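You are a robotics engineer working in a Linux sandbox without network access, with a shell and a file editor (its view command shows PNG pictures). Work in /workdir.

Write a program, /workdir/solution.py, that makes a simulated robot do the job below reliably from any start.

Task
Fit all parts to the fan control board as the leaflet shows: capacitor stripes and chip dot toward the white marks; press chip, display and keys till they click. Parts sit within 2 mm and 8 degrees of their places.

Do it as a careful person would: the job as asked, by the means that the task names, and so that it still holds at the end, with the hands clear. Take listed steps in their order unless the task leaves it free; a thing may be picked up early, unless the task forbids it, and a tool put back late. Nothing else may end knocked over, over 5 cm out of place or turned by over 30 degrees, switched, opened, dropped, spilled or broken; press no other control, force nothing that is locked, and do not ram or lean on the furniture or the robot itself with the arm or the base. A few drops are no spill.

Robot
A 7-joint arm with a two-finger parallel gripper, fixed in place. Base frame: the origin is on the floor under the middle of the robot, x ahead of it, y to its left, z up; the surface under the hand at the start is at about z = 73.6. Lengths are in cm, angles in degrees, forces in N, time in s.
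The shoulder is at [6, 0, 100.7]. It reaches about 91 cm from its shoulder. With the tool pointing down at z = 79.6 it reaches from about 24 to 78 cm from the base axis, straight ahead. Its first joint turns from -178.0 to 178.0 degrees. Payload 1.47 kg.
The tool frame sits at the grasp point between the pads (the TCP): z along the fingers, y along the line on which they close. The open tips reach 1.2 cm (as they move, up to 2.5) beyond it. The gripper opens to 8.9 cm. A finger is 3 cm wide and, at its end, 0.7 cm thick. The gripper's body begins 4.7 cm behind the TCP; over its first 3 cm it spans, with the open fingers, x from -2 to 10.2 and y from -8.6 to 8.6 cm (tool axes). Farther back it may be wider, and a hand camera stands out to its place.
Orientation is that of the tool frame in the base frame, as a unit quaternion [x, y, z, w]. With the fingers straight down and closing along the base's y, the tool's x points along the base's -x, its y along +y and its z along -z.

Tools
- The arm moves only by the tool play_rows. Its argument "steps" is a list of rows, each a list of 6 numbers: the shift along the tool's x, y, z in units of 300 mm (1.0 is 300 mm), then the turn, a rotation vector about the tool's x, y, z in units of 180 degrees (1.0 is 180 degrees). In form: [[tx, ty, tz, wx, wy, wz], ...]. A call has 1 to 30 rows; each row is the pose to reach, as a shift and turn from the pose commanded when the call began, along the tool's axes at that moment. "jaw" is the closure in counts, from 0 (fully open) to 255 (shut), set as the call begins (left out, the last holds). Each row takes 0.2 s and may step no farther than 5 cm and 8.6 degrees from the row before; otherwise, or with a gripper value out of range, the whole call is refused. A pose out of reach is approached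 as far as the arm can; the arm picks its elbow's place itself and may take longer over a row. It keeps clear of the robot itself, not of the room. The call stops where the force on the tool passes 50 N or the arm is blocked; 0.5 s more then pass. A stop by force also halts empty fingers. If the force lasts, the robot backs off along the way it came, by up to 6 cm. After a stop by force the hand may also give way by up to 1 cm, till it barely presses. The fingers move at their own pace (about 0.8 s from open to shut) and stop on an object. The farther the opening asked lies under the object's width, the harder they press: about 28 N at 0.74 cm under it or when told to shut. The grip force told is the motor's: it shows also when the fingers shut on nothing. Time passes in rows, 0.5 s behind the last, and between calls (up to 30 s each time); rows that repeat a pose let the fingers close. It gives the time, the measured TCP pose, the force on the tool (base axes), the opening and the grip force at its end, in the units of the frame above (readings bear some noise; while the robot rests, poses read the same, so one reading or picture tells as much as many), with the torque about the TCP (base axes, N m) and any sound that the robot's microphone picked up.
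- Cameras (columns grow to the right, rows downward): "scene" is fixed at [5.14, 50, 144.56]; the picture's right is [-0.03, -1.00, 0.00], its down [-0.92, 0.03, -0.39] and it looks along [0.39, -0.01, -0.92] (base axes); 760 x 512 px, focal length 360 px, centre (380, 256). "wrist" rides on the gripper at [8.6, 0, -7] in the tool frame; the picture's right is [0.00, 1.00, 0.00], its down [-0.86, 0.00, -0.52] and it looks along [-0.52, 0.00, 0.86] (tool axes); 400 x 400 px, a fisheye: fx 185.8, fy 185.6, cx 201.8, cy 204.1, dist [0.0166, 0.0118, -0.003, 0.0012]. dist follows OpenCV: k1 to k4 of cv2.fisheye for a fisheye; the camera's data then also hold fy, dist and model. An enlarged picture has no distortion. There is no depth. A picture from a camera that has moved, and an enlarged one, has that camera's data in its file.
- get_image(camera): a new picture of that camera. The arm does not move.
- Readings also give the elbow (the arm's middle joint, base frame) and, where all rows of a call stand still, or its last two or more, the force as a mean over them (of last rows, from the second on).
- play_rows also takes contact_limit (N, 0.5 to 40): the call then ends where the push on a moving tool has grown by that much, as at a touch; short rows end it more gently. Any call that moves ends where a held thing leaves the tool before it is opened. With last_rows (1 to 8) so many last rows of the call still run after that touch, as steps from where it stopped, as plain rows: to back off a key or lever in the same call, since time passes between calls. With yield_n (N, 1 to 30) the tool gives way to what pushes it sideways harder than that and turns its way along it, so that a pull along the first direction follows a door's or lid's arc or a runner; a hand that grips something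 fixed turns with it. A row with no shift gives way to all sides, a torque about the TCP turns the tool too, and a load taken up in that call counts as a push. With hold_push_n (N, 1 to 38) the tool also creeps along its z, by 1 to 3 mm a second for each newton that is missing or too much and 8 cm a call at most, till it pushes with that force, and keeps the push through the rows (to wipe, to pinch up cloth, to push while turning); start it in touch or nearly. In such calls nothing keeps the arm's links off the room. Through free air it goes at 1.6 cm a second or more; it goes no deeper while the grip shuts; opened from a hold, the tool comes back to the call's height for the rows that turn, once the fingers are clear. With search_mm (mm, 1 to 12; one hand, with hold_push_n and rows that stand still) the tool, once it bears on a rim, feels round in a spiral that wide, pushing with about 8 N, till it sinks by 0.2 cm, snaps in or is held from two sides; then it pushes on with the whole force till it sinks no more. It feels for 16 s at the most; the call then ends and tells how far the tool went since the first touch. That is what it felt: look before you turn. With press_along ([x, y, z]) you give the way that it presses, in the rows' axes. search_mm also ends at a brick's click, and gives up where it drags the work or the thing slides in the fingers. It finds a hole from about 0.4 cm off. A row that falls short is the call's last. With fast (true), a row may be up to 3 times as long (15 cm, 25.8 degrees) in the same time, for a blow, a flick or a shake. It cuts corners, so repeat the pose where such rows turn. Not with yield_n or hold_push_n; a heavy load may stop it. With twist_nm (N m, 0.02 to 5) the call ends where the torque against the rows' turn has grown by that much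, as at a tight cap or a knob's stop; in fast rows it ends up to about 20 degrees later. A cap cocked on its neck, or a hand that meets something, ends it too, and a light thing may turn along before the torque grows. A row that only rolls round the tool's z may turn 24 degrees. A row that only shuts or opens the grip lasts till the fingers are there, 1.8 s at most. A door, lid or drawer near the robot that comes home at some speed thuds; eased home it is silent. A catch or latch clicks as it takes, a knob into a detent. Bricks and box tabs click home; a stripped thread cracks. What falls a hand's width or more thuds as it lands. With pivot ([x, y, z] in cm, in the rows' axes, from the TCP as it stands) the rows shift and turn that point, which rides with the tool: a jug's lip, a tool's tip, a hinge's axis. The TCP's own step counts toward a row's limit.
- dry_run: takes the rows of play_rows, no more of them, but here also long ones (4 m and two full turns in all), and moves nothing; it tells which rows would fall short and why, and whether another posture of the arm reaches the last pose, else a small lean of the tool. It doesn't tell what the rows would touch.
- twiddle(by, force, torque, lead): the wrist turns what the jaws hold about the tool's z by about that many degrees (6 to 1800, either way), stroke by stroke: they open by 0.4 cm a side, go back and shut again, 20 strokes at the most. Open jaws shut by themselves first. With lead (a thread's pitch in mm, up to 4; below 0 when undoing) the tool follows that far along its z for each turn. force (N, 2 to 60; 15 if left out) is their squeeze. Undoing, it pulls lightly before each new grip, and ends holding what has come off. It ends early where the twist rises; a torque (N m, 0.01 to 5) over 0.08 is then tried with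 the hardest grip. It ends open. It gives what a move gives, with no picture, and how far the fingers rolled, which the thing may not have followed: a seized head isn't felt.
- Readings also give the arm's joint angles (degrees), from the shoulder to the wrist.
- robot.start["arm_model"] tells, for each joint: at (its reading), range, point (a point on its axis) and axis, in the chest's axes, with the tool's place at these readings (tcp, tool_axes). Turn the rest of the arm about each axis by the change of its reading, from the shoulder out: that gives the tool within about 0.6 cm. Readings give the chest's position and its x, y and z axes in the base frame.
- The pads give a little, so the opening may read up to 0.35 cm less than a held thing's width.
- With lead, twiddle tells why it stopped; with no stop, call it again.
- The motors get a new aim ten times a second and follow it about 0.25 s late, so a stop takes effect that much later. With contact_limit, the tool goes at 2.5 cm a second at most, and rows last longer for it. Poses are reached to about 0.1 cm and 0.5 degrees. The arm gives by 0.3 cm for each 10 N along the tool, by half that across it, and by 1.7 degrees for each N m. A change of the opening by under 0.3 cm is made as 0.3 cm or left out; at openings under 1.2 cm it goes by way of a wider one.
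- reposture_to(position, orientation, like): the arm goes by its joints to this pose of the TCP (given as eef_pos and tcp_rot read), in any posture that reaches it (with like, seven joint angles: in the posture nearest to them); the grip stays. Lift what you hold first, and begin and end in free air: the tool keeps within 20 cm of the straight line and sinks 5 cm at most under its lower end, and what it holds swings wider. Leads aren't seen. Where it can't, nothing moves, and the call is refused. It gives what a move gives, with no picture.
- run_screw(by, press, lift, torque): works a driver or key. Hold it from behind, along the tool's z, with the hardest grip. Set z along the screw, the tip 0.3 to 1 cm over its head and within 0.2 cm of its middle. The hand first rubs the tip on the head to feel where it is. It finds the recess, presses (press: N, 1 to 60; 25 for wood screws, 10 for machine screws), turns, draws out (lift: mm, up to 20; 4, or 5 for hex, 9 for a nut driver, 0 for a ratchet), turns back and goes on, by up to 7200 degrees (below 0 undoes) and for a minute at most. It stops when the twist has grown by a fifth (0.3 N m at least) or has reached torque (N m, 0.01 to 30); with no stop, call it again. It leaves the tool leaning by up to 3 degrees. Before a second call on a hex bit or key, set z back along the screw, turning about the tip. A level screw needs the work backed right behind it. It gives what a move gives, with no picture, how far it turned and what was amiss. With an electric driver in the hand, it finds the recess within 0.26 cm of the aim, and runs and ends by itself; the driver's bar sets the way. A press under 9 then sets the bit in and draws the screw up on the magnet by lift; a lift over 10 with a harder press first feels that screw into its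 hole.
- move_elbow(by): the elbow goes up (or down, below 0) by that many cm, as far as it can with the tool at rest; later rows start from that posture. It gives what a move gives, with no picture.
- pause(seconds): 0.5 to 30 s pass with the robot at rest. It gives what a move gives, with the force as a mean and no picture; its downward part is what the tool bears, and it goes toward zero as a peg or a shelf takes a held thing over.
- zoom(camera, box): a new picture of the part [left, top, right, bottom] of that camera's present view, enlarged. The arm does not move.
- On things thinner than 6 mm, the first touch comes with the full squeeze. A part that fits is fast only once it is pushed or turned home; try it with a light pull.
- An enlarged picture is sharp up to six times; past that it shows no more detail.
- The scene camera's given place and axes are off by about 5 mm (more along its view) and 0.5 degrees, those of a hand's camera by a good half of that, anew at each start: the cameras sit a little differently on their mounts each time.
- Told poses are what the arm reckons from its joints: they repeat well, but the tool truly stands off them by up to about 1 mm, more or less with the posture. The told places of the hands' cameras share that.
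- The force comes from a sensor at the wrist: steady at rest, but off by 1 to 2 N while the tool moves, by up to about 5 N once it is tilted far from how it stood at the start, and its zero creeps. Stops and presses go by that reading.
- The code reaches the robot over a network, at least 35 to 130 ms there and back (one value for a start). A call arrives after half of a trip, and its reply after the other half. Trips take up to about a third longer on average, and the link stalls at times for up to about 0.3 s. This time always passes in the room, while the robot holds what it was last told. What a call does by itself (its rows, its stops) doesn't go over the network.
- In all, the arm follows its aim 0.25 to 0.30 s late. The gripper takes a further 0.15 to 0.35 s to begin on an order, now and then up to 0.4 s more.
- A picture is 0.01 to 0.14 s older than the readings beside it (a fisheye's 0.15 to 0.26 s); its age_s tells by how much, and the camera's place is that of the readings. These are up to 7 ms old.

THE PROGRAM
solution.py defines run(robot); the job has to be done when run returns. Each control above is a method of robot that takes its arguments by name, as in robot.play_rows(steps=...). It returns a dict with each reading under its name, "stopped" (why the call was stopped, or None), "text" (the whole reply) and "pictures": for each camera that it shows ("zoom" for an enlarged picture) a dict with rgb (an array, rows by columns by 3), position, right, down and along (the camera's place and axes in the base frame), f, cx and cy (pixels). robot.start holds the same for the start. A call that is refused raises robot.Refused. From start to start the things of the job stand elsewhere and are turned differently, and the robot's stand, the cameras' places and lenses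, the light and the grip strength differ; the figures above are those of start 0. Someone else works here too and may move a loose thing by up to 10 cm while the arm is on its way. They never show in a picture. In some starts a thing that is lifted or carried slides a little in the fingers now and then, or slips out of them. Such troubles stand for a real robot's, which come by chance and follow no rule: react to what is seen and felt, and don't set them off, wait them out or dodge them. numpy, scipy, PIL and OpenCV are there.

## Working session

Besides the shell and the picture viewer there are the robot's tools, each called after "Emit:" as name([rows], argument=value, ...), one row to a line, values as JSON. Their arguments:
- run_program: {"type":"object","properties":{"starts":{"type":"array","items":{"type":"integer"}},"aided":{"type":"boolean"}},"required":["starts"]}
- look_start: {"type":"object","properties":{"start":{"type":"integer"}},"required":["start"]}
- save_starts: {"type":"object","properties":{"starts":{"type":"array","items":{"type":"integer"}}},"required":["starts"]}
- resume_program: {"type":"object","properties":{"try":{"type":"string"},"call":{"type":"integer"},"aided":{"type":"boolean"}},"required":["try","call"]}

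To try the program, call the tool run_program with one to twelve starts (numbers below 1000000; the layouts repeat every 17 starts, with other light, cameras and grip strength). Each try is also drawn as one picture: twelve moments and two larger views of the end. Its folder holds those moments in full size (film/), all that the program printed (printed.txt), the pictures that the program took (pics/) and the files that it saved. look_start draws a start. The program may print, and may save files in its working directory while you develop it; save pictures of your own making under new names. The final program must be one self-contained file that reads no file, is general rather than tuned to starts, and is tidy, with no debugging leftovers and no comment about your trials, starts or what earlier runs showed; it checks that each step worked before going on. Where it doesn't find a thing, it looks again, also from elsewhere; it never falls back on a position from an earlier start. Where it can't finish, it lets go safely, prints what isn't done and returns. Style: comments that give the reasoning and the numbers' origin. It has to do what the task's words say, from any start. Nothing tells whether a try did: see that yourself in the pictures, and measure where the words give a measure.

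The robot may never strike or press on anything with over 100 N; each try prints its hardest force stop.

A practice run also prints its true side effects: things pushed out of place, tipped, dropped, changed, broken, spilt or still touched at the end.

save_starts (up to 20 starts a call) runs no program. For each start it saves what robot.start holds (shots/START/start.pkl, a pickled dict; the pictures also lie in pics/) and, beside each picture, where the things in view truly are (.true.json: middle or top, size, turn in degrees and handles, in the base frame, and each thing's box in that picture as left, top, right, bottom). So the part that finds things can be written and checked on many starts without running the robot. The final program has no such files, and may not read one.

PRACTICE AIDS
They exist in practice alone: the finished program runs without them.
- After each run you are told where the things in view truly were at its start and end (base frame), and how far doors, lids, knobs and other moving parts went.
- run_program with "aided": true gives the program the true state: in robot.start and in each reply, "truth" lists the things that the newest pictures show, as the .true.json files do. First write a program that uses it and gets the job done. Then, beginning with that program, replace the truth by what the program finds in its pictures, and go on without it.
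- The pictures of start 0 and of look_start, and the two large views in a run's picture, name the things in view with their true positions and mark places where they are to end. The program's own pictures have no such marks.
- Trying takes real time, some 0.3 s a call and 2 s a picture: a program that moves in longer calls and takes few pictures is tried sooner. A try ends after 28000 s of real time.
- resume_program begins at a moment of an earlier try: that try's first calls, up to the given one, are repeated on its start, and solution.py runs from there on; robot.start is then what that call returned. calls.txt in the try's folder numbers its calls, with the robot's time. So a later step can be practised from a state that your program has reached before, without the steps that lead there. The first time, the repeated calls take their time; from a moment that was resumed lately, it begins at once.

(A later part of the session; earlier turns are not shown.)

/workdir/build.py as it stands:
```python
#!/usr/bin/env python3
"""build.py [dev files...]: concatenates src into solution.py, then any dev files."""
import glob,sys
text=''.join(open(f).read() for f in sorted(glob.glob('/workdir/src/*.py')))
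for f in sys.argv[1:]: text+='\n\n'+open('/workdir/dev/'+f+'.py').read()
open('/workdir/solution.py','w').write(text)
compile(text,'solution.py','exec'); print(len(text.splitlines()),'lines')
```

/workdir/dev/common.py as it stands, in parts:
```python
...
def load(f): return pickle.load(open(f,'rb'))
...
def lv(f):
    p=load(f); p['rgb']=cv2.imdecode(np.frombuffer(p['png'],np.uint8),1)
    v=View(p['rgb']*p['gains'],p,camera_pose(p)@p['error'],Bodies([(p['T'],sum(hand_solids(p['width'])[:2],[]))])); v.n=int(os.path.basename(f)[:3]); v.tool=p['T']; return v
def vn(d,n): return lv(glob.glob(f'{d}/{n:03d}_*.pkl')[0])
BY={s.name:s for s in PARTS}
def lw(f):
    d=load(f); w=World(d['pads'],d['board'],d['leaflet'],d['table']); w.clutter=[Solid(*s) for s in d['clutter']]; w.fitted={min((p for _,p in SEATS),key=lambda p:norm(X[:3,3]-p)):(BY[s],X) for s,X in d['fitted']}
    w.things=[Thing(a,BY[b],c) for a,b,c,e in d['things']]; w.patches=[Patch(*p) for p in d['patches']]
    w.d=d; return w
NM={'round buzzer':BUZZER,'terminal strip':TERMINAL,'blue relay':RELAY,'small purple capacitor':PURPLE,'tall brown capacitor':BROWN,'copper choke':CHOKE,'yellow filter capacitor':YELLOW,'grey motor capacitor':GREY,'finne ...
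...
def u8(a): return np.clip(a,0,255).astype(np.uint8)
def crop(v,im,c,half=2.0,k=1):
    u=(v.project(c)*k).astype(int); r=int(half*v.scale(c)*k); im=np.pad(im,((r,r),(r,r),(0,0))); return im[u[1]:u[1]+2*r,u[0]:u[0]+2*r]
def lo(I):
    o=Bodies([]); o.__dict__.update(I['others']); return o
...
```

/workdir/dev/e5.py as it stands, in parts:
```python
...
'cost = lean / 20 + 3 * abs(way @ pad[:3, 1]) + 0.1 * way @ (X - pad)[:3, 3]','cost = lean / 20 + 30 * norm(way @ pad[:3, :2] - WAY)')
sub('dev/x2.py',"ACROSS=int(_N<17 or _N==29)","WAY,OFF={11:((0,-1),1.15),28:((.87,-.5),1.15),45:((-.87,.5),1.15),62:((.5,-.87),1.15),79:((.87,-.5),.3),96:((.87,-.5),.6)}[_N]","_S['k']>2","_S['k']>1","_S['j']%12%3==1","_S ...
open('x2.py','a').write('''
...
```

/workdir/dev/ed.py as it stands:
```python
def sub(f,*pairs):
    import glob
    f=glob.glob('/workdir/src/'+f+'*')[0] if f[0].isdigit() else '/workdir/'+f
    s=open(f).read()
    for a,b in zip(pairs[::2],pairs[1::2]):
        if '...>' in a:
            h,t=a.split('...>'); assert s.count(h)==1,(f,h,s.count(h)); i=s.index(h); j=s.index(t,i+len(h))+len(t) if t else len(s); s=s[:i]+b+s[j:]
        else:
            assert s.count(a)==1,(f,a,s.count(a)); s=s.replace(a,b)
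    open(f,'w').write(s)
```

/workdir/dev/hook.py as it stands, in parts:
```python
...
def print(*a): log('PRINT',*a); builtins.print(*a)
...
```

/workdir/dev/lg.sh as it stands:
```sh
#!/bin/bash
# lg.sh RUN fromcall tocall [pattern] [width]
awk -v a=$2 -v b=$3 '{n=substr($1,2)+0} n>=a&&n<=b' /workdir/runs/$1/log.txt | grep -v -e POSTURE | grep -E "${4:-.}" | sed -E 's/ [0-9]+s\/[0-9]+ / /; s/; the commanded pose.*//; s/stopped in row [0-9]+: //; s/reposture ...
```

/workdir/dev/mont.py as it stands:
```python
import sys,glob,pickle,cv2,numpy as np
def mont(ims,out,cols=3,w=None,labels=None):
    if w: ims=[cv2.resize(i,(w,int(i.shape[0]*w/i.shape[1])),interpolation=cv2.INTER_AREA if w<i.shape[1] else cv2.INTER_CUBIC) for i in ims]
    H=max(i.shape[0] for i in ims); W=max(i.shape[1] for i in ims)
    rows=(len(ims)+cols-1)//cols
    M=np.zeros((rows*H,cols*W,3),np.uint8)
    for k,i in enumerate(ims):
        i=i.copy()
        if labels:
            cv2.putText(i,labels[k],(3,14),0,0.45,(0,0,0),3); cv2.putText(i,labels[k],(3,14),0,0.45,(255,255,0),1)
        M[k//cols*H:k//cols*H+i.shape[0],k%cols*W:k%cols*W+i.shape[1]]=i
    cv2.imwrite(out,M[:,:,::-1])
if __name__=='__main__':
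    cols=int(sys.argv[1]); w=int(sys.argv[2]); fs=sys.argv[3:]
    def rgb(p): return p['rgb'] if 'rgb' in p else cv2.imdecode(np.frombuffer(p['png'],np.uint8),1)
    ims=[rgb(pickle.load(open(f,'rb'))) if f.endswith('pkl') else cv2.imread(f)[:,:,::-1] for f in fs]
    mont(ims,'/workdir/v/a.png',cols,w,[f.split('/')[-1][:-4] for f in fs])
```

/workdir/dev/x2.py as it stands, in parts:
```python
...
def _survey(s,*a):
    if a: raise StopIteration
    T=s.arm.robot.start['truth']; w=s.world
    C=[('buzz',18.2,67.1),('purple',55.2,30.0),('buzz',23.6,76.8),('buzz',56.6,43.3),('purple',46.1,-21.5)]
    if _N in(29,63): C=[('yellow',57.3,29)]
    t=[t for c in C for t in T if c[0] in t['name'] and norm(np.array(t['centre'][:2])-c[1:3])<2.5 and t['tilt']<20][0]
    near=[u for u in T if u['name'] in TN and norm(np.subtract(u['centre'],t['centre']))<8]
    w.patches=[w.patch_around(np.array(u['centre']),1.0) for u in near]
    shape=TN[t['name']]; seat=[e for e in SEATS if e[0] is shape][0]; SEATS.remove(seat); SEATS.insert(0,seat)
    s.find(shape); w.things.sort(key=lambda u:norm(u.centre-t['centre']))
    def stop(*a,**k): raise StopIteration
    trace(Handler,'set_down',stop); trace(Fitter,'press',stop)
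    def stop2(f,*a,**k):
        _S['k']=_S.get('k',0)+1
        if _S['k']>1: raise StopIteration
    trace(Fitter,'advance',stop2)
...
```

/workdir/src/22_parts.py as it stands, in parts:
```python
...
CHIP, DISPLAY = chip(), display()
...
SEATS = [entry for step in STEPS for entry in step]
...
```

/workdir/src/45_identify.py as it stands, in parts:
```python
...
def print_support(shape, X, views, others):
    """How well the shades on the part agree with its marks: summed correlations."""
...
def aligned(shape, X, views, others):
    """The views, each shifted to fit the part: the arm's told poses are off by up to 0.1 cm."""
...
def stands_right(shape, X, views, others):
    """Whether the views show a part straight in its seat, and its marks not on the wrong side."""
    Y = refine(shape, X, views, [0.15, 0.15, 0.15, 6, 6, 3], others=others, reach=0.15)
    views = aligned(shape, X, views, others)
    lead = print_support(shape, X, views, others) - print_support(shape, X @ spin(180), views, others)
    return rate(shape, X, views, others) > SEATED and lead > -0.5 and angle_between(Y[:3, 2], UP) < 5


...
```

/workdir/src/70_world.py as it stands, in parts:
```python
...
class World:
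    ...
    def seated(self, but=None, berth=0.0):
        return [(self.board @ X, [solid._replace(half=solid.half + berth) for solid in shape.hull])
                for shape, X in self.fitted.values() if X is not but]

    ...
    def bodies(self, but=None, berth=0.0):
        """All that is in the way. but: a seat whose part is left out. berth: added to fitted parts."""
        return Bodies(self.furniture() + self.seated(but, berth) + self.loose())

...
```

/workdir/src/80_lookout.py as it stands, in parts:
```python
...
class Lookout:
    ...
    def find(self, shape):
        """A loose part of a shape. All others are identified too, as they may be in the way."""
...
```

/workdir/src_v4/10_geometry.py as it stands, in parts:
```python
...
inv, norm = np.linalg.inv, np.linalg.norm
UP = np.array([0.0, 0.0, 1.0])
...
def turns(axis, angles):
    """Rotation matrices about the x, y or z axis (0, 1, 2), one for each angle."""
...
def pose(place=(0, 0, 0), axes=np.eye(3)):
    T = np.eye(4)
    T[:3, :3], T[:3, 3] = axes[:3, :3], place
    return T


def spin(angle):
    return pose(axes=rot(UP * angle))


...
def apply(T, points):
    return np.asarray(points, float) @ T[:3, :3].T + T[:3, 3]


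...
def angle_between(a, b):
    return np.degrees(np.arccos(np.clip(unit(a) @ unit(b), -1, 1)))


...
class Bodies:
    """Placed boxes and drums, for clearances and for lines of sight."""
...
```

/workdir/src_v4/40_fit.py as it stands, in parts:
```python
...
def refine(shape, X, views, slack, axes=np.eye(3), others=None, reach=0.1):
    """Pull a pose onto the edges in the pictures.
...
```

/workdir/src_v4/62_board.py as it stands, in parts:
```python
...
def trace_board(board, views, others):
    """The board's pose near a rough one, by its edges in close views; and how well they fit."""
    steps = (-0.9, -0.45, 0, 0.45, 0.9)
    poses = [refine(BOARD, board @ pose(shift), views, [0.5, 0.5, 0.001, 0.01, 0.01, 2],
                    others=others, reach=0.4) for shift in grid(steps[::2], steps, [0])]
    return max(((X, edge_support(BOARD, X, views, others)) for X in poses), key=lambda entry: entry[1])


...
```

```bash
cd /workdir/dev && cat > z.py <<'E'
from common import *
ims=[]
for r,p in [('029_start50','190'),('029_start50','142'),('029_start50','093'),('029_start34','089'),('029_start45','270'),('029_start49','189')]:
    f=glob.glob(f'../runs/{r}/i{p}*.pk')[0]; I=load(f); sc,n,X,cl=I['m']; o=lo(I); d=os.path.dirname(f); V=[vn(d,k) for k in I['views']]
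    if n!='chip': continue
    A=aligned(CHIP,X,V,o); F=X@pose(2*CHIP.middle,turns(0,180))
    print(r,p,I['floors'],X[2,3],[round(print_support(CHIP,Y,A,o),2) for Y in (X,X@spin(180),F)])
    ims.append(np.vstack([cv2.resize(crop(v,u8(v.rgb),apply(X,CHIP.middle),2.5),(200,200),interpolation=cv2.INTER_AREA) for v in V[:2]]))
cv2.imwrite('../v/a.png',np.hstack(ims)[...,::-1])
E
python3 z.py; ./lg.sh 029_start50 330 640 "PRINT|plan|id |heard|====" 130 | head -30
```

```text
029_start50 190 [(np.float64(73.66), np.False_), (np.float64(75.06), np.True_)] 75.04505390870341 [np.float64(-0.39), np.float64(-1.11), 0.0]
029_start50 142 [(np.float64(73.66), np.False_), (np.float64(75.06), np.True_)] 75.02496445882726 [np.float64(1.84), np.float64(-3.34), 0.0]
029_start50 093 [(np.float64(75.06), np.True_)] 75.03378043603675 [np.float64(1.81), np.float64(-3.31), 0.0]
029_start34 089 [(np.float64(75.55), np.True_)] 75.53383927277436 [np.float64(1.86), np.float64(-3.36), 0.0]
029_start45 270 [(np.float64(73.37), np.False_)] 73.7319778030052 [np.float64(1.82), np.float64(-3.32), 0.0]
029_start49 189 [(np.float64(74.03), np.False_)] 74.44789645705727 [np.float64(1.82), np.float64(-3.32), 0.0]
343 v141] play_rows heard snap stopped None
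345 v141] ===== chip (-5.4, -3.6, .5)
345 v141] plan r50 t0 -> seat c3.2 w1.4 lean5/5 tip[.6 -. .3] y[. 1. .]
355 v142] play_rows heard None stopped the held thing left the tool
356 v142] PRINT chip: it slipped out of the fingers
367 v145] id [142, 143, 144] [48.2 26.0 75.] .6 chip True T[.03 .06 .03] tilt 0/0 yaw -0
367 v145] plan r50 t0 -> seat c3.2 w1.4 lean5/5 tip[.6 -. .3] y[-. -1. -.]
377 v146] play_rows heard None stopped the held thing left the tool
378 v146] PRINT chip: it slipped out of the fingers
389 v149] id [146, 147, 148] [48.2 26.1 75.0] .31 chip True T[-6.87 2.12 1.15] tilt 180/90 yaw -76
398 v152] id [146, 147, 148, 149, 150, 151] [48.2 26.1 75.0] .33 choke False T[9.77 -6.82 .05] tilt 90/90 yaw 96
469 v193] id [190, 191, 192] [42.4 25.1 74.6] .62 chip True T[-.09 .02 .4] tilt 180/2 yaw 0
478 v194] PRINT chip: the fingers missed it
489 v197] id [194, 195, 196] [42.4 25.6 74.7] .42 chip False T[6.8 5.01 1.25] tilt 180/43 yaw 102
498 v200] id [194, 195, 196, 197, 198, 199] [42.4 25.6 74.7] .44 chip True T[6.76 4.73 .97] tilt 180/137 yaw -78
498 v200] PRINT chip: no grip suits the chip
507 v203] id [200, 201, 202] [41.6 24.8 74.3] .39 chip True T[7.75 3.58 1.21] tilt 180/8 yaw -169
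516 v206] id [200, 201, 202, 203, 204, 205] [41.6 24.8 74.3] .38 chip False T[7.08 4.99 1.57] tilt 180/180 yaw 102
516 v206] PRINT chip: no grip suits the chip
525 v209] id [206, 207, 208] [41.3 24.7 74.3] .39 chip True T[7.81 3.6 1.13] tilt 180/6 yaw -168
534 v212] id [206, 207, 208, 209, 210, 211] [41.3 24.7 74.3] .39 chip True T[7.8 3.62 1.39] tilt 180/0 yaw -168
534 v212] PRINT chip: no grip suits the chip
543 v215] id [212, 213, 214] [40.8 25.8 74.5] .38 chip False T[8.48 .74 1.83] tilt 180/84 yaw -166
552 v218] id [212, 213, 214, 215, 216, 217] [40.8 25.8 74.5] .38 chip False T[7.16 4.95 1.58] tilt 180/180 yaw 102
552 v218] PRINT chip: no grip suits the chip
552 v218] PRINT GIVEUP chip
552 v218] ===== white key (5.1, -3.6, .4)
552 v218] plan r44 t0 -> seat c1.4 w1.2 lean0/0 tip[-. . .2] y[. -1. -.]
577 v223] play_rows heard snap stopped None
591 v225] ===== white key (7.8, -3.6, .4)
```

View /workdir/v/a.png

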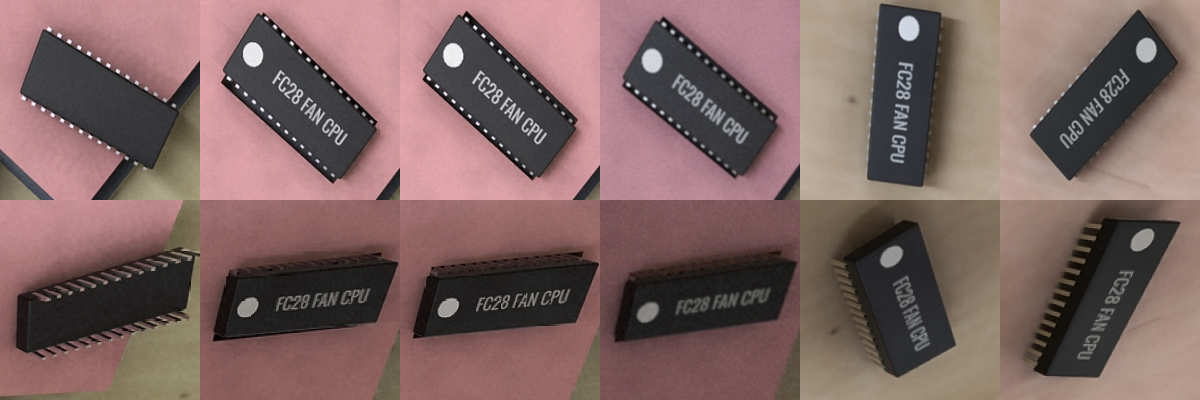

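```bash
cd /workdir/dev && python3 - <<'E'
from ed import sub
sub('22','''# Points on a part...>defaults=[0.1])\n''','''# Points on a part and their shades. A contrast under faint may be mere shading or a highlight.
# A correlation under par counts against the mark.
Print = namedtuple("Print", "points shades faint par", defaults=[0.1, 0.25])
''','''discs=[(-1.45, 0.24)], prints=[Print(ends, ends[:, 0] < 0)],
                 period=360, hull''','''discs=[(-1.45, 0.24)], prints=[Print(ends, ends[:, 0] < 0, par=0.5)],
                 period=360, hull''')
sub('45','for view, (points, shades, faint) in','for view, (points, shades, faint, par) in',"(agreement - 0.25 * expected.std()) / shades.std()  # a missing mark counts against","(agreement - par * expected.std()) / shades.std()")
E
cat > z.py <<'E'
from common import *
def job(r):
    d='../runs/'+r; w=lw(sorted(glob.glob(d+'/e*.pk'),key=lambda f:int(f.split('/e')[-1][:-3]))[-1]); 
    sh=BY[w.d['shape']]; w.fitted[min((p for _,p in SEATS),key=lambda p:norm(w.d['seat'][:3,3]-p))]=(sh,w.d['seat'])
    fs=sorted(glob.glob(d+'/*_review.pkl'),key=lambda f:int(os.path.basename(f).split('_')[0]))[-4:]; V=[lv(f) for f in fs]; out=[]
    B,sup=trace_board(w.board,[vn(d,V[0].n-k) for k in (2,1)],Bodies(w.seated())); w.board=B
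    for p,(sh,seat) in w.fitted.items():
        X=w.board@seat; o=w.bodies(but=seat); Y=refine(sh,X,V,[0.15,0.15,0.15,6,6,3],others=o,reach=.15); a=angle_between(Y[:3,2],UP)
        T=[t for t in load(fs[-1])['truth'] if NM.get(t['name']) is sh and norm(np.array(t['centre'][:2])-X[:2,3])<1]
        if a>2.5 or (T and T[0]['tilt']>2): out.append(f"{sh.name[:6]} {a:.1f}/{T[0]['tilt'] if T else '-'}")
    return r,round(sup,2),out
if __name__=='__main__':
    for r in Pool(2).imap(job,[f'029_start{k}' for k in (34,39,40,41,46)]): print(*r)
E
python3 z.py; cd ..; python3 build.py hook x2
```

```text
029_start34 0.82 ['displa 8.5/-', 'chip 4.2/0', 'white  7.3/-', 'white  7.0/-', 'white  5.8/-', 'termin 5.0/0', 'brown  4.2/0']
029_start39 0.81 ['displa 5.5/-', 'chip 6.5/0', 'white  5.0/-', 'white  4.2/-', 'buzzer 3.7/0', 'relay 4.1/4']
029_start40 0.85 ['displa 5.9/-', 'chip 6.4/0', 'white  3.2/-', 'white  5.6/-', 'white  4.3/-', 'termin 4.0/0']
029_start41 0.84 ['displa 5.7/-', 'chip 5.8/0', 'white  3.3/-', 'termin 5.2/0', 'buzzer 2.9/0', 'relay 2.7/3']
029_start46 0.84 ['displa 2.9/-', 'white  4.5/-', 'white  6.6/-', 'relay 2.9/0', 'relay 3.1/0', 'choke 3.2/0']
2879 lines
```

Emit:
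run_program(starts=[11,28,45,5,10,12,13,29], aided=true)

```text
start 11: the program ran to its end; ended at 107 s after 86 calls; force stops 0; side effects: none; picture: runs/030_start11/film.png
truly, at the start (base frame, cm): fan control board middle [39.4, 49.1, 76.1], turned -45.0 degrees; round buzzer middle [23.6, 76.8, 75.8], turned -135.0 degrees; terminal strip middle [15.3, 69.5, 76.0], turned -45.0 degrees; blue relay middle [19.1, 73.3, 76.0], turned -45.0 degrees; blue relay middle [22.8, 69.5, 76.0], turned -45.0 degrees; blue relay middle [26.6, 65.8, 76.0], turned -45.0 degrees; small purple capacitor middle [59.8, 32.4, 76.2], turned 135.0 degrees; small purple capacitor middle [63.6, 28.7, 76.2], turned -45.0 degrees; tall brown capacitor middle [54.7, 41.2, 74.9], turned 40.0 degrees; tall brown capacitor middle [56.1, 36.2, 76.5], turned 135.0 degrees; yellow filter capacitor middle [6.2, 78.4, 74.6], turned 106.0 degrees; copper choke middle [34.4, 66.0, 74.9], turned 83.0 degrees; finned board cooler middle [37.7, 26.3, 74.9], turned -58.0 degrees; grey motor capacitor middle [44.0, 32.6, 74.8], turned -46.0 degrees; small transformer middle [2.2, 72.2, 75.7], turned 17.0 degrees; long chip middle [22.8, 62.0, 75.5], turned -45.0 degrees
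truly, at the end (base frame, cm): fan control board middle [39.4, 49.1, 76.1], turned -45.0 degrees; round buzzer middle [23.6, 76.8, 75.8], turned -135.0 degrees; terminal strip middle [15.3, 69.5, 76.0], turned -45.0 degrees; blue relay middle [19.1, 73.3, 76.0], turned -45.0 degrees; blue relay middle [22.8, 69.5, 76.0], turned -45.0 degrees; blue relay middle [26.6, 65.8, 76.0], turned -45.0 degrees; small purple capacitor middle [59.8, 32.4, 76.2], turned 135.0 degrees; small purple capacitor middle [63.6, 28.7, 76.2], turned -45.0 degrees; tall brown capacitor middle [54.7, 41.2, 74.9], turned 40.0 degrees; tall brown capacitor middle [56.1, 36.2, 76.5], turned 135.0 degrees; yellow filter capacitor middle [6.2, 78.4, 74.6], turned 106.0 degrees; copper choke middle [34.4, 66.0, 74.9], turned 83.0 degrees; finned board cooler middle [37.7, 26.3, 74.9], turned -58.0 degrees; grey motor capacitor middle [44.0, 32.6, 74.8], turned -46.0 degrees; small transformer middle [2.2, 72.2, 75.7], turned 17.0 degrees; long chip middle [22.8, 62.0, 75.5], turned -45.0 degrees
CRASH

start 28: the program ran to its end; ended at 102 s after 86 calls; force stops 0; side effects: none; picture: runs/030_start28/film.png
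truly, at the start (base frame, cm): fan control board middle [39.4, 49.1, 76.1], turned -45.0 degrees; round buzzer middle [23.6, 76.8, 75.8], turned -135.0 degrees; terminal strip middle [15.3, 69.5, 76.0], turned -45.0 degrees; blue relay middle [19.1, 73.3, 76.0], turned -45.0 degrees; blue relay middle [22.8, 69.5, 76.0], turned -45.0 degrees; blue relay middle [26.6, 65.8, 76.0], turned -45.0 degrees; small purple capacitor middle [59.8, 32.4, 76.2], turned 135.0 degrees; small purple capacitor middle [63.6, 28.7, 76.2], turned -45.0 degrees; tall brown capacitor middle [54.7, 41.2, 74.9], turned 40.0 degrees; tall brown capacitor middle [56.1, 36.2, 76.5], turned 135.0 degrees; yellow filter capacitor middle [6.2, 78.4, 74.6], turned 106.0 degrees; copper choke middle [34.4, 66.0, 74.8], turned 83.0 degrees; finned board cooler middle [37.7, 26.3, 74.9], turned -58.0 degrees; grey motor capacitor middle [44.0, 32.6, 74.8], turned -46.0 degrees; small transformer middle [2.2, 72.2, 75.7], turned 17.0 degrees; long chip middle [22.8, 62.0, 75.5], turned -45.0 degrees
truly, at the end (base frame, cm): fan control board middle [39.4, 49.1, 76.1], turned -45.0 degrees; round buzzer middle [23.6, 76.8, 75.8], turned -135.0 degrees; terminal strip middle [15.3, 69.5, 76.0], turned -45.0 degrees; blue relay middle [19.1, 73.3, 76.0], turned -45.0 degrees; blue relay middle [22.8, 69.5, 76.0], turned -45.0 degrees; blue relay middle [26.6, 65.8, 76.0], turned -45.0 degrees; small purple capacitor middle [59.8, 32.4, 76.2], turned 135.0 degrees; small purple capacitor middle [63.6, 28.7, 76.2], turned -45.0 degrees; tall brown capacitor middle [54.7, 41.2, 74.9], turned 40.0 degrees; tall brown capacitor middle [56.1, 36.2, 76.5], turned 135.0 degrees; yellow filter capacitor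 middle [6.2, 78.4, 74.6], turned 106.0 degrees; copper choke middle [34.4, 66.0, 74.8], turned 83.0 degrees; finned board cooler middle [37.7, 26.3, 74.9], turned -58.0 degrees; grey motor capacitor middle [44.0, 32.6, 74.8], turned -46.0 degrees; small transformer middle [2.2, 72.2, 75.7], turned 17.0 degrees; long chip middle [22.8, 62.0, 75.5], turned -45.0 degrees
CRASH

start 45: the program ran to its end; ended at 99 s after 86 calls; force stops 0; side effects: none; picture: runs/030_start45/film.png
truly, at the start (base frame, cm): fan control board middle [39.4, 49.1, 75.3], turned -45.0 degrees; round buzzer middle [23.6, 76.8, 75.1], turned -135.0 degrees; terminal strip middle [15.3, 69.5, 75.2], turned -45.0 degrees; blue relay middle [19.1, 73.3, 75.2], turned -45.0 degrees; blue relay middle [22.8, 69.5, 75.2], turned -45.0 degrees; blue relay middle [26.6, 65.8, 75.2], turned -45.0 degrees; small purple capacitor middle [59.8, 32.4, 75.5], turned 135.0 degrees; small purple capacitor middle [63.6, 28.7, 75.5], turned -45.0 degrees; tall brown capacitor middle [54.7, 41.2, 74.1], turned 40.0 degrees; tall brown capacitor middle [56.1, 36.2, 75.8], turned 135.0 degrees; yellow filter capacitor middle [6.2, 78.4, 73.9], turned 106.0 degrees; copper choke middle [34.4, 66.0, 74.1], turned 83.0 degrees; finned board cooler middle [37.7, 26.3, 74.1], turned -58.0 degrees; grey motor capacitor middle [44.0, 32.6, 74.0], turned -46.0 degrees; small transformer middle [2.2, 72.2, 75.0], turned 17.0 degrees; long chip middle [22.8, 62.0, 74.8], turned -45.0 degrees
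truly, at the end (base frame, cm): fan control board middle [39.4, 49.1, 75.3], turned -45.0 degrees; round buzzer middle [23.6, 76.8, 75.1], turned -135.0 degrees; terminal strip middle [15.3, 69.5, 75.2], turned -45.0 degrees; blue relay middle [19.1, 73.3, 75.2], turned -45.0 degrees; blue relay middle [22.8, 69.5, 75.2], turned -45.0 degrees; blue relay middle [26.6, 65.8, 75.2], turned -45.0 degrees; small purple capacitor middle [59.8, 32.4, 75.5], turned 135.0 degrees; small purple capacitor middle [63.6, 28.7, 75.5], turned -45.0 degrees; tall brown capacitor middle [54.7, 41.2, 74.1], turned 40.0 degrees; tall brown capacitor middle [56.1, 36.2, 75.8], turned 135.0 degrees; yellow filter capacitor middle [6.2, 78.4, 73.9], turned 106.0 degrees; copper choke middle [34.4, 66.0, 74.1], turned 83.0 degrees; finned board cooler middle [37.7, 26.3, 74.1], turned -58.0 degrees; grey motor capacitor middle [44.0, 32.6, 74.0], turned -46.0 degrees; small transformer middle [2.2, 72.2, 75.0], turned 17.0 degrees; long chip middle [22.8, 62.0, 74.8], turned -45.0 degrees
CRASH

start 5: the program ran to its end; ended at 106 s after 86 calls; force stops 0; side effects: none; picture: runs/030_start5/film.png
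truly, at the start (base frame, cm): fan control board middle [35.6, 41.3, 75.8], turned -48.0 degrees; round buzzer middle [18.2, 67.1, 75.7], turned -166.0 degrees; terminal strip middle [9.7, 59.6, 75.7], turned -42.0 degrees; blue relay middle [13.3, 63.7, 75.8], turned -42.0 degrees; blue relay middle [17.2, 60.2, 75.8], turned -42.0 degrees; blue relay middle [21.2, 56.7, 75.8], turned -42.0 degrees; small purple capacitor middle [56.5, 25.4, 76.0], turned 138.0 degrees; small purple capacitor middle [60.5, 21.9, 76.0], turned -42.0 degrees; tall brown capacitor middle [31.9, 26.0, 74.6], turned -82.0 degrees; tall brown capacitor middle [52.5, 29.0, 76.3], turned 138.0 degrees; yellow filter capacitor middle [6.6, 73.9, 74.4], turned -104.0 degrees; copper choke middle [8.6, 44.8, 74.6], turned 39.0 degrees; finned board cooler middle [69.7, 21.4, 74.6], turned -31.0 degrees; grey motor capacitor middle [50.5, 0.4, 74.5], turned 74.0 degrees; small transformer middle [-1.9, 61.6, 75.5], turned 76.0 degrees; long chip middle [17.6, 52.6, 75.3], turned -42.0 degrees
truly, at the end (base frame, cm): fan control board middle [35.6, 41.3, 75.8], turned -48.0 degrees; round buzzer middle [18.2, 67.1, 75.7], turned -166.0 degrees; terminal strip middle [9.7, 59.6, 75.7], turned -42.0 degrees; blue relay middle [13.3, 63.7, 75.8], turned -42.0 degrees; blue relay middle [17.2, 60.2, 75.8], turned -42.0 degrees; blue relay middle [21.2, 56.7, 75.8], turned -42.0 degrees; small purple capacitor middle [56.5, 25.4, 76.0], turned 138.0 degrees; small purple capacitor middle [60.5, 21.9, 76.0], turned -42.0 degrees; tall brown capacitor middle [31.9, 26.0, 74.6], turned -82.0 degrees; tall brown capacitor middle [52.5, 29.0, 76.3], turned 138.0 degrees; yellow filter capacitor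 middle [6.6, 73.9, 74.4], turned -104.0 degrees; copper choke middle [8.6, 44.8, 74.6], turned 39.0 degrees; finned board cooler middle [69.7, 21.4, 74.6], turned -31.0 degrees; grey motor capacitor middle [50.5, 0.4, 74.5], turned 74.0 degrees; small transformer middle [-1.9, 61.6, 75.5], turned 76.0 degrees; long chip middle [17.6, 52.6, 75.3], turned -42.0 degrees
CRASH

start 10: the program ran to its end; ended at 111 s after 84 calls; force stops 0; side effects: none; picture: runs/030_start10/film.png
truly, at the start (base frame, cm): fan control board middle [37.2, 45.8, 75.9], turned -46.0 degrees; round buzzer middle [1.5, 71.4, 74.7], turned -166.0 degrees; terminal strip middle [12.2, 65.9, 75.8], turned -45.0 degrees; blue relay middle [16.0, 69.7, 75.9], turned -45.0 degrees; blue relay middle [19.7, 65.9, 75.9], turned -45.0 degrees; blue relay middle [23.4, 62.1, 75.9], turned -45.0 degrees; small purple capacitor middle [55.2, 30.0, 76.1], turned -79.0 degrees; small purple capacitor middle [60.3, 24.8, 76.1], turned -45.0 degrees; tall brown capacitor middle [38.9, 26.2, 74.7], turned -96.0 degrees; tall brown capacitor middle [52.8, 32.4, 76.4], turned 135.0 degrees; yellow filter capacitor middle [24.4, 81.3, 74.5], turned 50.0 degrees; copper choke middle [14.6, 76.8, 74.7], turned -174.0 degrees; finned board cooler middle [63.1, 11.9, 74.7], turned 121.0 degrees; grey motor capacitor middle [44.4, 13.6, 74.6], turned -149.0 degrees; small transformer middle [8.4, 52.5, 75.6], turned -125.0 degrees; long chip middle [19.6, 58.3, 75.4], turned -45.0 degrees
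truly, at the end (base frame, cm): fan control board middle [37.2, 45.8, 75.9], turned -46.0 degrees; round buzzer middle [1.5, 71.4, 74.7], turned -166.0 degrees; terminal strip middle [12.2, 65.9, 75.8], turned -45.0 degrees; blue relay middle [16.0, 69.7, 75.9], turned -45.0 degrees; blue relay middle [19.7, 65.9, 75.9], turned -45.0 degrees; blue relay middle [23.4, 62.1, 75.9], turned -45.0 degrees; small purple capacitor middle [55.2, 30.0, 76.1], turned -79.0 degrees; small purple capacitor middle [60.3, 24.8, 76.1], turned -45.0 degrees; tall brown capacitor middle [38.9, 26.2, 74.7], turned -96.0 degrees; tall brown capacitor middle [52.8, 32.4, 76.4], turned 135.0 degrees; yellow filter capacitor middle [24.4, 81.3, 74.5], turned 50.0 degrees; copper choke middle [14.6, 76.8, 74.7], turned -174.0 degrees; finned board cooler middle [63.1, 11.9, 74.7], turned 121.0 degrees; grey motor capacitor middle [44.4, 13.6, 74.6], turned -149.0 degrees; small transformer middle [8.4, 52.5, 75.6], turned -125.0 degrees; long chip middle [19.6, 58.3, 75.4], turned -45.0 degrees
CRASH

start 12: the program ran to its end; ended at 108 s after 82 calls; force stops 0; side effects: none; picture: runs/030_start12/film.png
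truly, at the start (base frame, cm): fan control board middle [52.6, 8.4, 76.2], turned -96.0 degrees; round buzzer middle [56.6, 43.3, 75.9], turned 112.0 degrees; terminal strip middle [45.9, 39.7, 76.1], turned -87.0 degrees; blue relay middle [51.3, 39.9, 76.1], turned -87.0 degrees; blue relay middle [51.6, 34.7, 76.1], turned -87.0 degrees; blue relay middle [51.9, 29.4, 76.1], turned -87.0 degrees; small purple capacitor middle [54.2, -17.7, 76.3], turned 93.0 degrees; small purple capacitor middle [54.5, -23.0, 76.3], turned -87.0 degrees; tall brown capacitor middle [54.9, -30.6, 75.0], turned -28.0 degrees; tall brown capacitor middle [54.0, -12.4, 76.6], turned 93.0 degrees; yellow filter capacitor middle [57.3, 29.0, 76.4], turned 25.0 degrees; copper choke middle [51.6, 48.0, 75.0], turned 86.0 degrees; finned board cooler middle [70.8, -21.1, 75.0], turned -28.0 degrees; grey motor capacitor middle [45.9, -32.1, 74.9], turned 148.0 degrees; small transformer middle [64.0, 39.5, 75.8], turned -152.0 degrees; long chip middle [46.5, 29.1, 75.6], turned -87.0 degrees
truly, at the end (base frame, cm): fan control board middle [52.6, 8.4, 76.2], turned -96.0 degrees; round buzzer middle [56.6, 43.3, 75.9], turned 112.0 degrees; terminal strip middle [45.9, 39.7, 76.1], turned -87.0 degrees; blue relay middle [51.3, 39.9, 76.1], turned -87.0 degrees; blue relay middle [51.6, 34.7, 76.1], turned -87.0 degrees; blue relay middle [51.9, 29.4, 76.1], turned -87.0 degrees; small purple capacitor middle [54.2, -17.7, 76.3], turned 93.0 degrees; small purple capacitor middle [54.5, -23.0, 76.3], turned -87.0 degrees; tall brown capacitor middle [54.9, -30.6, 75.0], turned -28.0 degrees; tall brown capacitor middle [54.0, -12.4, 76.6], turned 93.0 degrees; yellow filter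 capacitor middle [57.3, 29.0, 76.4], turned 25.0 degrees; copper choke middle [51.6, 48.0, 75.0], turned 86.0 degrees; finned board cooler middle [70.8, -21.1, 75.0], turned -28.0 degrees; grey motor capacitor middle [45.9, -32.1, 74.9], turned 148.0 degrees; small transformer middle [64.0, 39.5, 75.8], turned -152.0 degrees; long chip middle [46.5, 29.1, 75.6], turned -87.0 degrees
CRASH

start 13: the program ran to its end; ended at 114 s after 84 calls; force stops 0; side effects: none; picture: runs/030_start13/film.png
truly, at the start (base frame, cm): fan control board middle [47.1, 2.3, 76.9], turned -104.0 degrees; round buzzer middle [38.4, 42.8, 75.6], turned -99.0 degrees; terminal strip middle [42.5, 34.5, 76.8], turned -92.0 degrees; blue relay middle [47.9, 34.3, 76.8], turned -92.0 degrees; blue relay middle [47.8, 29.0, 76.8], turned -92.0 degrees; blue relay middle [47.6, 23.7, 76.8], turned -92.0 degrees; small purple capacitor middle [46.1, -21.5, 77.0], turned -58.0 degrees; small purple capacitor middle [45.9, -28.7, 77.0], turned -92.0 degrees; tall brown capacitor middle [39.0, -33.4, 75.7], turned -3.0 degrees; tall brown capacitor middle [46.2, -18.1, 77.3], turned 88.0 degrees; yellow filter capacitor middle [60.3, 34.5, 75.4], turned -74.0 degrees; copper choke middle [43.0, 42.4, 75.6], turned 86.0 degrees; finned board cooler middle [51.2, -35.8, 75.7], turned -30.0 degrees; grey motor capacitor middle [31.6, -2.9, 75.6], turned -19.0 degrees; small transformer middle [55.3, 43.1, 76.5], turned -16.0 degrees; long chip middle [42.2, 23.9, 76.3], turned -92.0 degrees
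truly, at the end (base frame, cm): fan control board middle [47.1, 2.3, 76.9], turned -104.0 degrees; round buzzer middle [38.4, 42.8, 75.6], turned -99.0 degrees; terminal strip middle [42.5, 34.5, 76.8], turned -92.0 degrees; blue relay middle [47.9, 34.3, 76.8], turned -92.0 degrees; blue relay middle [47.8, 29.0, 76.8], turned -92.0 degrees; blue relay middle [47.6, 23.7, 76.8], turned -92.0 degrees; small purple capacitor middle [46.1, -21.5, 77.0], turned -58.0 degrees; small purple capacitor middle [45.9, -28.7, 77.0], turned -92.0 degrees; tall brown capacitor middle [39.0, -33.4, 75.7], turned -3.0 degrees; tall brown capacitor middle [46.2, -18.1, 77.3], turned 88.0 degrees; yellow filter capacitor middle [60.3, 34.5, 75.4], turned -74.0 degrees; copper choke middle [43.0, 42.4, 75.6], turned 86.0 degrees; finned board cooler middle [51.2, -35.8, 75.7], turned -30.0 degrees; grey motor capacitor middle [31.6, -2.9, 75.6], turned -19.0 degrees; small transformer middle [55.3, 43.1, 76.5], turned -16.0 degrees; long chip middle [42.2, 23.9, 76.3], turned -92.0 degrees
CRASH

start 29: the program ran to its end; ended at 92 s after 75 calls; force stops 0; side effects: none; picture: runs/030_start29/film.png
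truly, at the start (base frame, cm): fan control board middle [52.6, 8.4, 76.1], turned -96.0 degrees; round buzzer middle [56.6, 43.3, 75.8], turned 112.0 degrees; terminal strip middle [45.9, 39.7, 76.0], turned -87.0 degrees; blue relay middle [51.3, 40.0, 76.0], turned -87.0 degrees; blue relay middle [51.6, 34.7, 76.0], turned -87.0 degrees; blue relay middle [51.9, 29.4, 76.0], turned -87.0 degrees; small purple capacitor middle [54.3, -17.7, 76.3], turned 93.0 degrees; small purple capacitor middle [54.5, -23.0, 76.3], turned -87.0 degrees; tall brown capacitor middle [54.9, -30.6, 74.9], turned -28.0 degrees; tall brown capacitor middle [54.0, -12.4, 76.6], turned 93.0 degrees; yellow filter capacitor middle [57.3, 29.0, 76.3], turned 25.0 degrees; copper choke middle [51.6, 48.0, 74.9], turned 86.0 degrees; finned board cooler middle [70.8, -21.1, 74.9], turned -28.0 degrees; grey motor capacitor middle [45.9, -32.1, 74.8], turned 148.0 degrees; small transformer middle [64.0, 39.5, 75.8], turned -152.0 degrees; long chip middle [46.5, 29.1, 75.6], turned -87.0 degrees
truly, at the end (base frame, cm): fan control board middle [52.6, 8.4, 76.1], turned -96.0 degrees; round buzzer middle [56.6, 43.3, 75.8], turned 112.0 degrees; terminal strip middle [45.9, 39.7, 76.0], turned -87.0 degrees; blue relay middle [51.3, 40.0, 76.0], turned -87.0 degrees; blue relay middle [51.6, 34.7, 76.0], turned -87.0 degrees; blue relay middle [51.9, 29.4, 76.0], turned -87.0 degrees; small purple capacitor middle [54.3, -17.7, 76.3], turned 93.0 degrees; small purple capacitor middle [54.5, -23.0, 76.3], turned -87.0 degrees; tall brown capacitor middle [54.9, -30.6, 74.9], turned -28.0 degrees; tall brown capacitor middle [54.0, -12.4, 76.6], turned 93.0 degrees; yellow filter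 capacitor middle [57.3, 29.0, 76.3], turned 25.0 degrees; copper choke middle [51.6, 48.0, 74.9], turned 86.0 degrees; finned board cooler middle [70.8, -21.1, 74.9], turned -28.0 degrees; grey motor capacitor middle [45.9, -32.1, 74.8], turned 148.0 degrees; small transformer middle [64.0, 39.5, 75.8], turned -152.0 degrees; long chip middle [46.5, 29.1, 75.6], turned -87.0 degrees
CRASH
```

```bash
cd /workdir && for s in 11 29; do tail -8 runs/030_start$s/log.txt | cut -c1-160; done; cat src/25_hand.py | sed -n 1,118p
```

```text
    self.survey(rows)
    ~~~~~~~~~~~^^^^^^
  File "solution.py", line 2856, in _survey
    if a: raise StopIteration
          ^^^^^^^^^^^^^^^^^^^
StopIteration

[86 106s/124 v34] end
    self.survey(rows)
    ~~~~~~~~~~~^^^^^^
  File "solution.py", line 2856, in _survey
    if a: raise StopIteration
          ^^^^^^^^^^^^^^^^^^^
StopIteration

[75 92s/112 v29] end


# ---------------------------------------------------------------------------
# The robot's own body
# ---------------------------------------------------------------------------

# From the robot's arm model, with all joints at zero.
SHOULDER = np.array([6.0, 0.0, 100.7])
UPPER_ARM, FOREARM, WRIST = np.array([[5.25, 0, 29.3], [-7.75, 0, 34.25], [-7.6, 0, 24.65]])
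LOWEST, HIGHEST = np.array([[-175, -116, -175, -3, -175, -95, -175],
                            [175, 118, 175, 181, 175, 178, 175]])
# The robot's column, and the scene camera's mast behind it, which the elbow cannot pass.
MAST = np.array([-9.0, 19.0])
STAND = pose(), [drum(14, 55, 109, None, *SHOULDER[:2]), drum(8, 55, 150, None, *MAST)]
# The wrist camera in the tool frame, as its pictures tell it.
MOUNT = pose([8.61, -0.02, -7.02], rot([0, -31.13, 0]) @ rot(UP * 90))
FULL_WIDTH = 8.87
FINGER_WIDTH, FINGER_END = 3.0, 0.7
PAD_SETBACK = 0.1  # the rubber ends this far short of the tip


def tip_reach(width):
    """How far the tips stand past the TCP; measured by touching the table."""
    return np.interp(width, [0, 1.2, 2.4, 3.4, 4.4, FULL_WIDTH], [2.44, 2.52, 2.54, 2.5, 2.41, 1.2])


def hand_solids(width):
    """Finger ends, the rest of the gripper and the camera; measured in side views."""
    tip = tip_reach(width)
    knuckle = np.interp(width, [0, 3, FULL_WIDTH], [5.8, 6.4, 8.6]) - width / 2

    def both(thickness, low, high, length=FINGER_WIDTH):
        return [box(length, thickness, low, high, y=s * (width + thickness) / 2) for s in (-1, 1)]

    ends = both(FINGER_END, tip - 1.7, tip) + both(1.15, tip - 3.6, tip - 1.7)
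    gripper = (both(2.4, tip - 5.2, tip - 3.6) + both(3.6, tip - 7, tip - 5.2)
               + both(knuckle, -9, tip - 7, 3.6)
               + [box(4, 9.6, -8, -4.7), box(7.4, 9.6, -15, -8), box(3, 3.3, -12.7, -8.7, x=-4)])
    camera = [box(2.6, 2.6, -9.4, -6.4, x=9.1), box(6, 1.6, -14, -8.6, x=6.5)]
    return ends, gripper, camera


@lru_cache(maxsize=None)
def hand_points(width):
    """Points over the finger ends and over all else, finely enough to catch a part's corner."""
    ends, gripper, camera = hand_solids(width)
    return (np.vstack([surface(s, p) for s, p in zip(ends, (0.35, 0.35, 0.6, 0.6))]),
            np.vstack([surface(s, 1.5) for s in gripper + camera]))


def forward(joints):
    """The tool's pose, and centres and radii of balls that enclose the arm's links."""
    q = joints
    upper = turns(2, q[0]) @ turns(1, q[1]) @ turns(2, q[2])
    fore = upper @ turns(1, q[3])
    last = fore @ turns(2, q[4]) @ turns(1, q[5])
    elbow = SHOULDER + upper @ UPPER_ARM
    wrist = elbow + fore @ FOREARM
    tool = pose(wrist + last @ WRIST, last @ turns(2, q[6] + 180))
    balls = np.vstack([elbow, wrist - np.outer([0, 7, 14, 21, 28], fore[:, 2]),
                       apply(tool, np.outer([-17, -21, -25], UP))])
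    return tool, balls, np.array([7, 6.5, 5.5, 5.5, 5.5, 5.5, 5.5, 4.8, 4.8])


def postures(tool, rolls):
    """The arm's postures for a tool pose, two for each angle of the last joint, and their strain.

    The last joint's angle places the wrist, its distance from the shoulder gives the
    elbow's angle, and the other joints follow in closed form.
    """
    def pitch(v):
        return np.degrees(np.arctan2(v[..., 0], v[..., 2]))

    q7 = np.repeat(rolls, 2)
    last = tool[:3, :3] @ turns(2, -q7 - 180)
    back = (SHOULDER - tool[:3, 3]) @ last + WRIST
    a, b = norm(UPPER_ARM), norm(FOREARM)
    bend = np.degrees(np.arccos(np.clip(((back ** 2).sum(1) - a * a - b * b) / (2 * a * b), -1, 1)))
    q4 = bend + pitch(UPPER_ARM) - pitch(FOREARM)
    plain = -FOREARM - UPPER_ARM @ turns(1, q4)
    sine = -back[:, 1] / plain[:, 0]
    q5 = np.degrees(np.arcsin(np.clip(sine, -1, 1)))
    q5[1::2] = 180 - q5[1::2]
    plain[:, 0] *= np.cos(np.radians(q5))
    q6 = pitch(plain) - pitch(back)
    upper = last @ turns(1, -q6) @ turns(2, -q5) @ turns(1, -q4)
    sign = -np.sign(upper[:, 2, 0])
    q = wrap(np.c_[heading(upper[:, :, 2].T * sign), sign * angle_between(upper[:, :, 2], UP),
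                   heading([-upper[:, 2, 0] * sign, upper[:, 2, 1] * sign]), q4, q5, q6, q7])
    room = np.minimum(q - LOWEST, HIGHEST - q).min(1)
    spare = norm((SHOULDER + upper @ UPPER_ARM)[:, :2] - MAST, axis=1) - 13
    # Least strain: the elbow straight above and off the mast, the wrist not flipped, no joint
    # near its stop.
    strain = (2 * np.abs(upper[:, 2, 1]) + np.abs(q[:, 2]) / 200 + (q[:, 4] / 170) ** 4
              + np.exp(-room / 8) + np.exp(-bend / 12) + 0.5 * np.exp(-spare))
    able = (np.abs(sine) < 1) & (bend > 12) & (room > 3) & (spare > 0) & (upper[:, 2, 2] > -0.2)
    return q, np.where(able & (np.abs(upper[:, 2, 1]) < 0.6), strain, np.inf)


def best_posture(tool, fine=False, like=None):
    """like: a posture from which the arm has to get there in a straight move."""
    q, strain = postures(tool, np.arange(-171.0, 172, 2))
    if like is not None:
        strain[np.abs(q - like).max(1) > 35] = np.inf
    if fine:
        q, strain = postures(tool, q[strain.argmin(), 6] + np.linspace(-2, 2, 81))
    return q[strain.argmin()], strain.min()


def body_gap(bodies, tool, width, joints):
    """The least distance of the gripper (less its finger ends), camera and arm from the bodies."""
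    _, balls, radii = forward(joints)
    return min(bodies.distance(apply(tool, hand_points(round(width, 1))[1])).min(),
               (bodies.distance(balls, 10.0) - radii).min() + 0.5)


def finger_gap(bodies, tool, width):
    return bodies.distance(apply(tool, hand_points(round(width, 1))[0])).min()
```

```bash
cd /workdir && for s in 11 29; do grep -v -E "^ |POSTURE" runs/030_start$s/log.txt | cut -c1-130 | tail -13 | head -9; done
```

```text
[14 16s/21 v5]   board True [ 0.15  0.07 -0.  ] -0.19
[17 20s/24 v6]   board True [0.02 0.02 0.  ] 0.05
[42 54s/62 v16] camera [-0.17 -0.09 -0.25] [0.12 0.   0.08] board [39.45 49.07 77.31] -45.22 holes [19, 10, 19, 11, 17, 13, 17, 10
[53 67s/77 v21]  id [16, 18, 20] [22.8  69.5  75.51] 0.84 relay True T[-0.05 -0.04 -0.03] tilt 0/0 yaw -0
[64 79s/92 v26]  id [21, 23, 24] [19.1  73.3  75.51] 0.77 relay True T[-0.03  0.01  0.01] tilt 0/0 yaw 0
[73 89s/104 v29]  id [26, 27, 28] [23.6  76.8  75.51] 0.58 buzzer True T[-0.07 -0.04 -0.03] tilt 0/0 yaw -20
[86 106s/124 v34]   board True [ 0.01  0.01 -0.  ] 0.0
[86 106s/124 v34] Traceback (most recent call last):
StopIteration
[14 16s/21 v5]   board True [0.08 0.   0.  ] -0.25
[17 20s/25 v6]   board True [ 0.01 -0.02 -0.  ] 0.17
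[42 52s/63 v16] camera [-0.2   0.04  0.22] [-0.14  0.22 -0.01] board [52.61  8.44 77.33] -95.88 holes [18, 9, 19, 12, 16, 12, 18, 
[53 65s/80 v21]  id [16, 18, 19] [57.3  29.   75.53] 0.74 yellow capacitor True T[ 0.01 -0.07 -0.02] tilt 0/0 yaw -1
[62 78s/95 v24]  id [21, 22, 23] [51.9  29.4  75.53] 0.74 relay True T[ 0.02 -0.01 -0.04] tilt 0/0 yaw 1
[75 92s/112 v29]   board True [0.01 0.01 0.  ] -0.01
[75 92s/112 v29] Traceback (most recent call last):
StopIteration
```

```bash
cd /workdir/dev && python3 - <<'E'
from ed import sub
sub('45','''    Y = refine(shape, X, views, [0.15, 0.15, 0.15, 6, 6, 3], others=others, reach=0.15)
    views = aligned''','''    Y = refine(shape, X, views, [0.15, 0.15, 0.15, 6, 6, 3], others=others, reach=0.15)
    if shape.pins and angle_between(Y[:3, 2], UP) > 5:  # what has clicked home cannot lean
        return False
    views = aligned''',' and lead > -0.5 and angle_between(Y[:3, 2], UP) < 5',' and lead > -0.5')
sub('dev/x2.py','    s.find(shape);','    s.unseen=99; s.find(shape); s.unseen=99;')
E
cd ..; python3 build.py hook x2
```

```text
2881 lines
```

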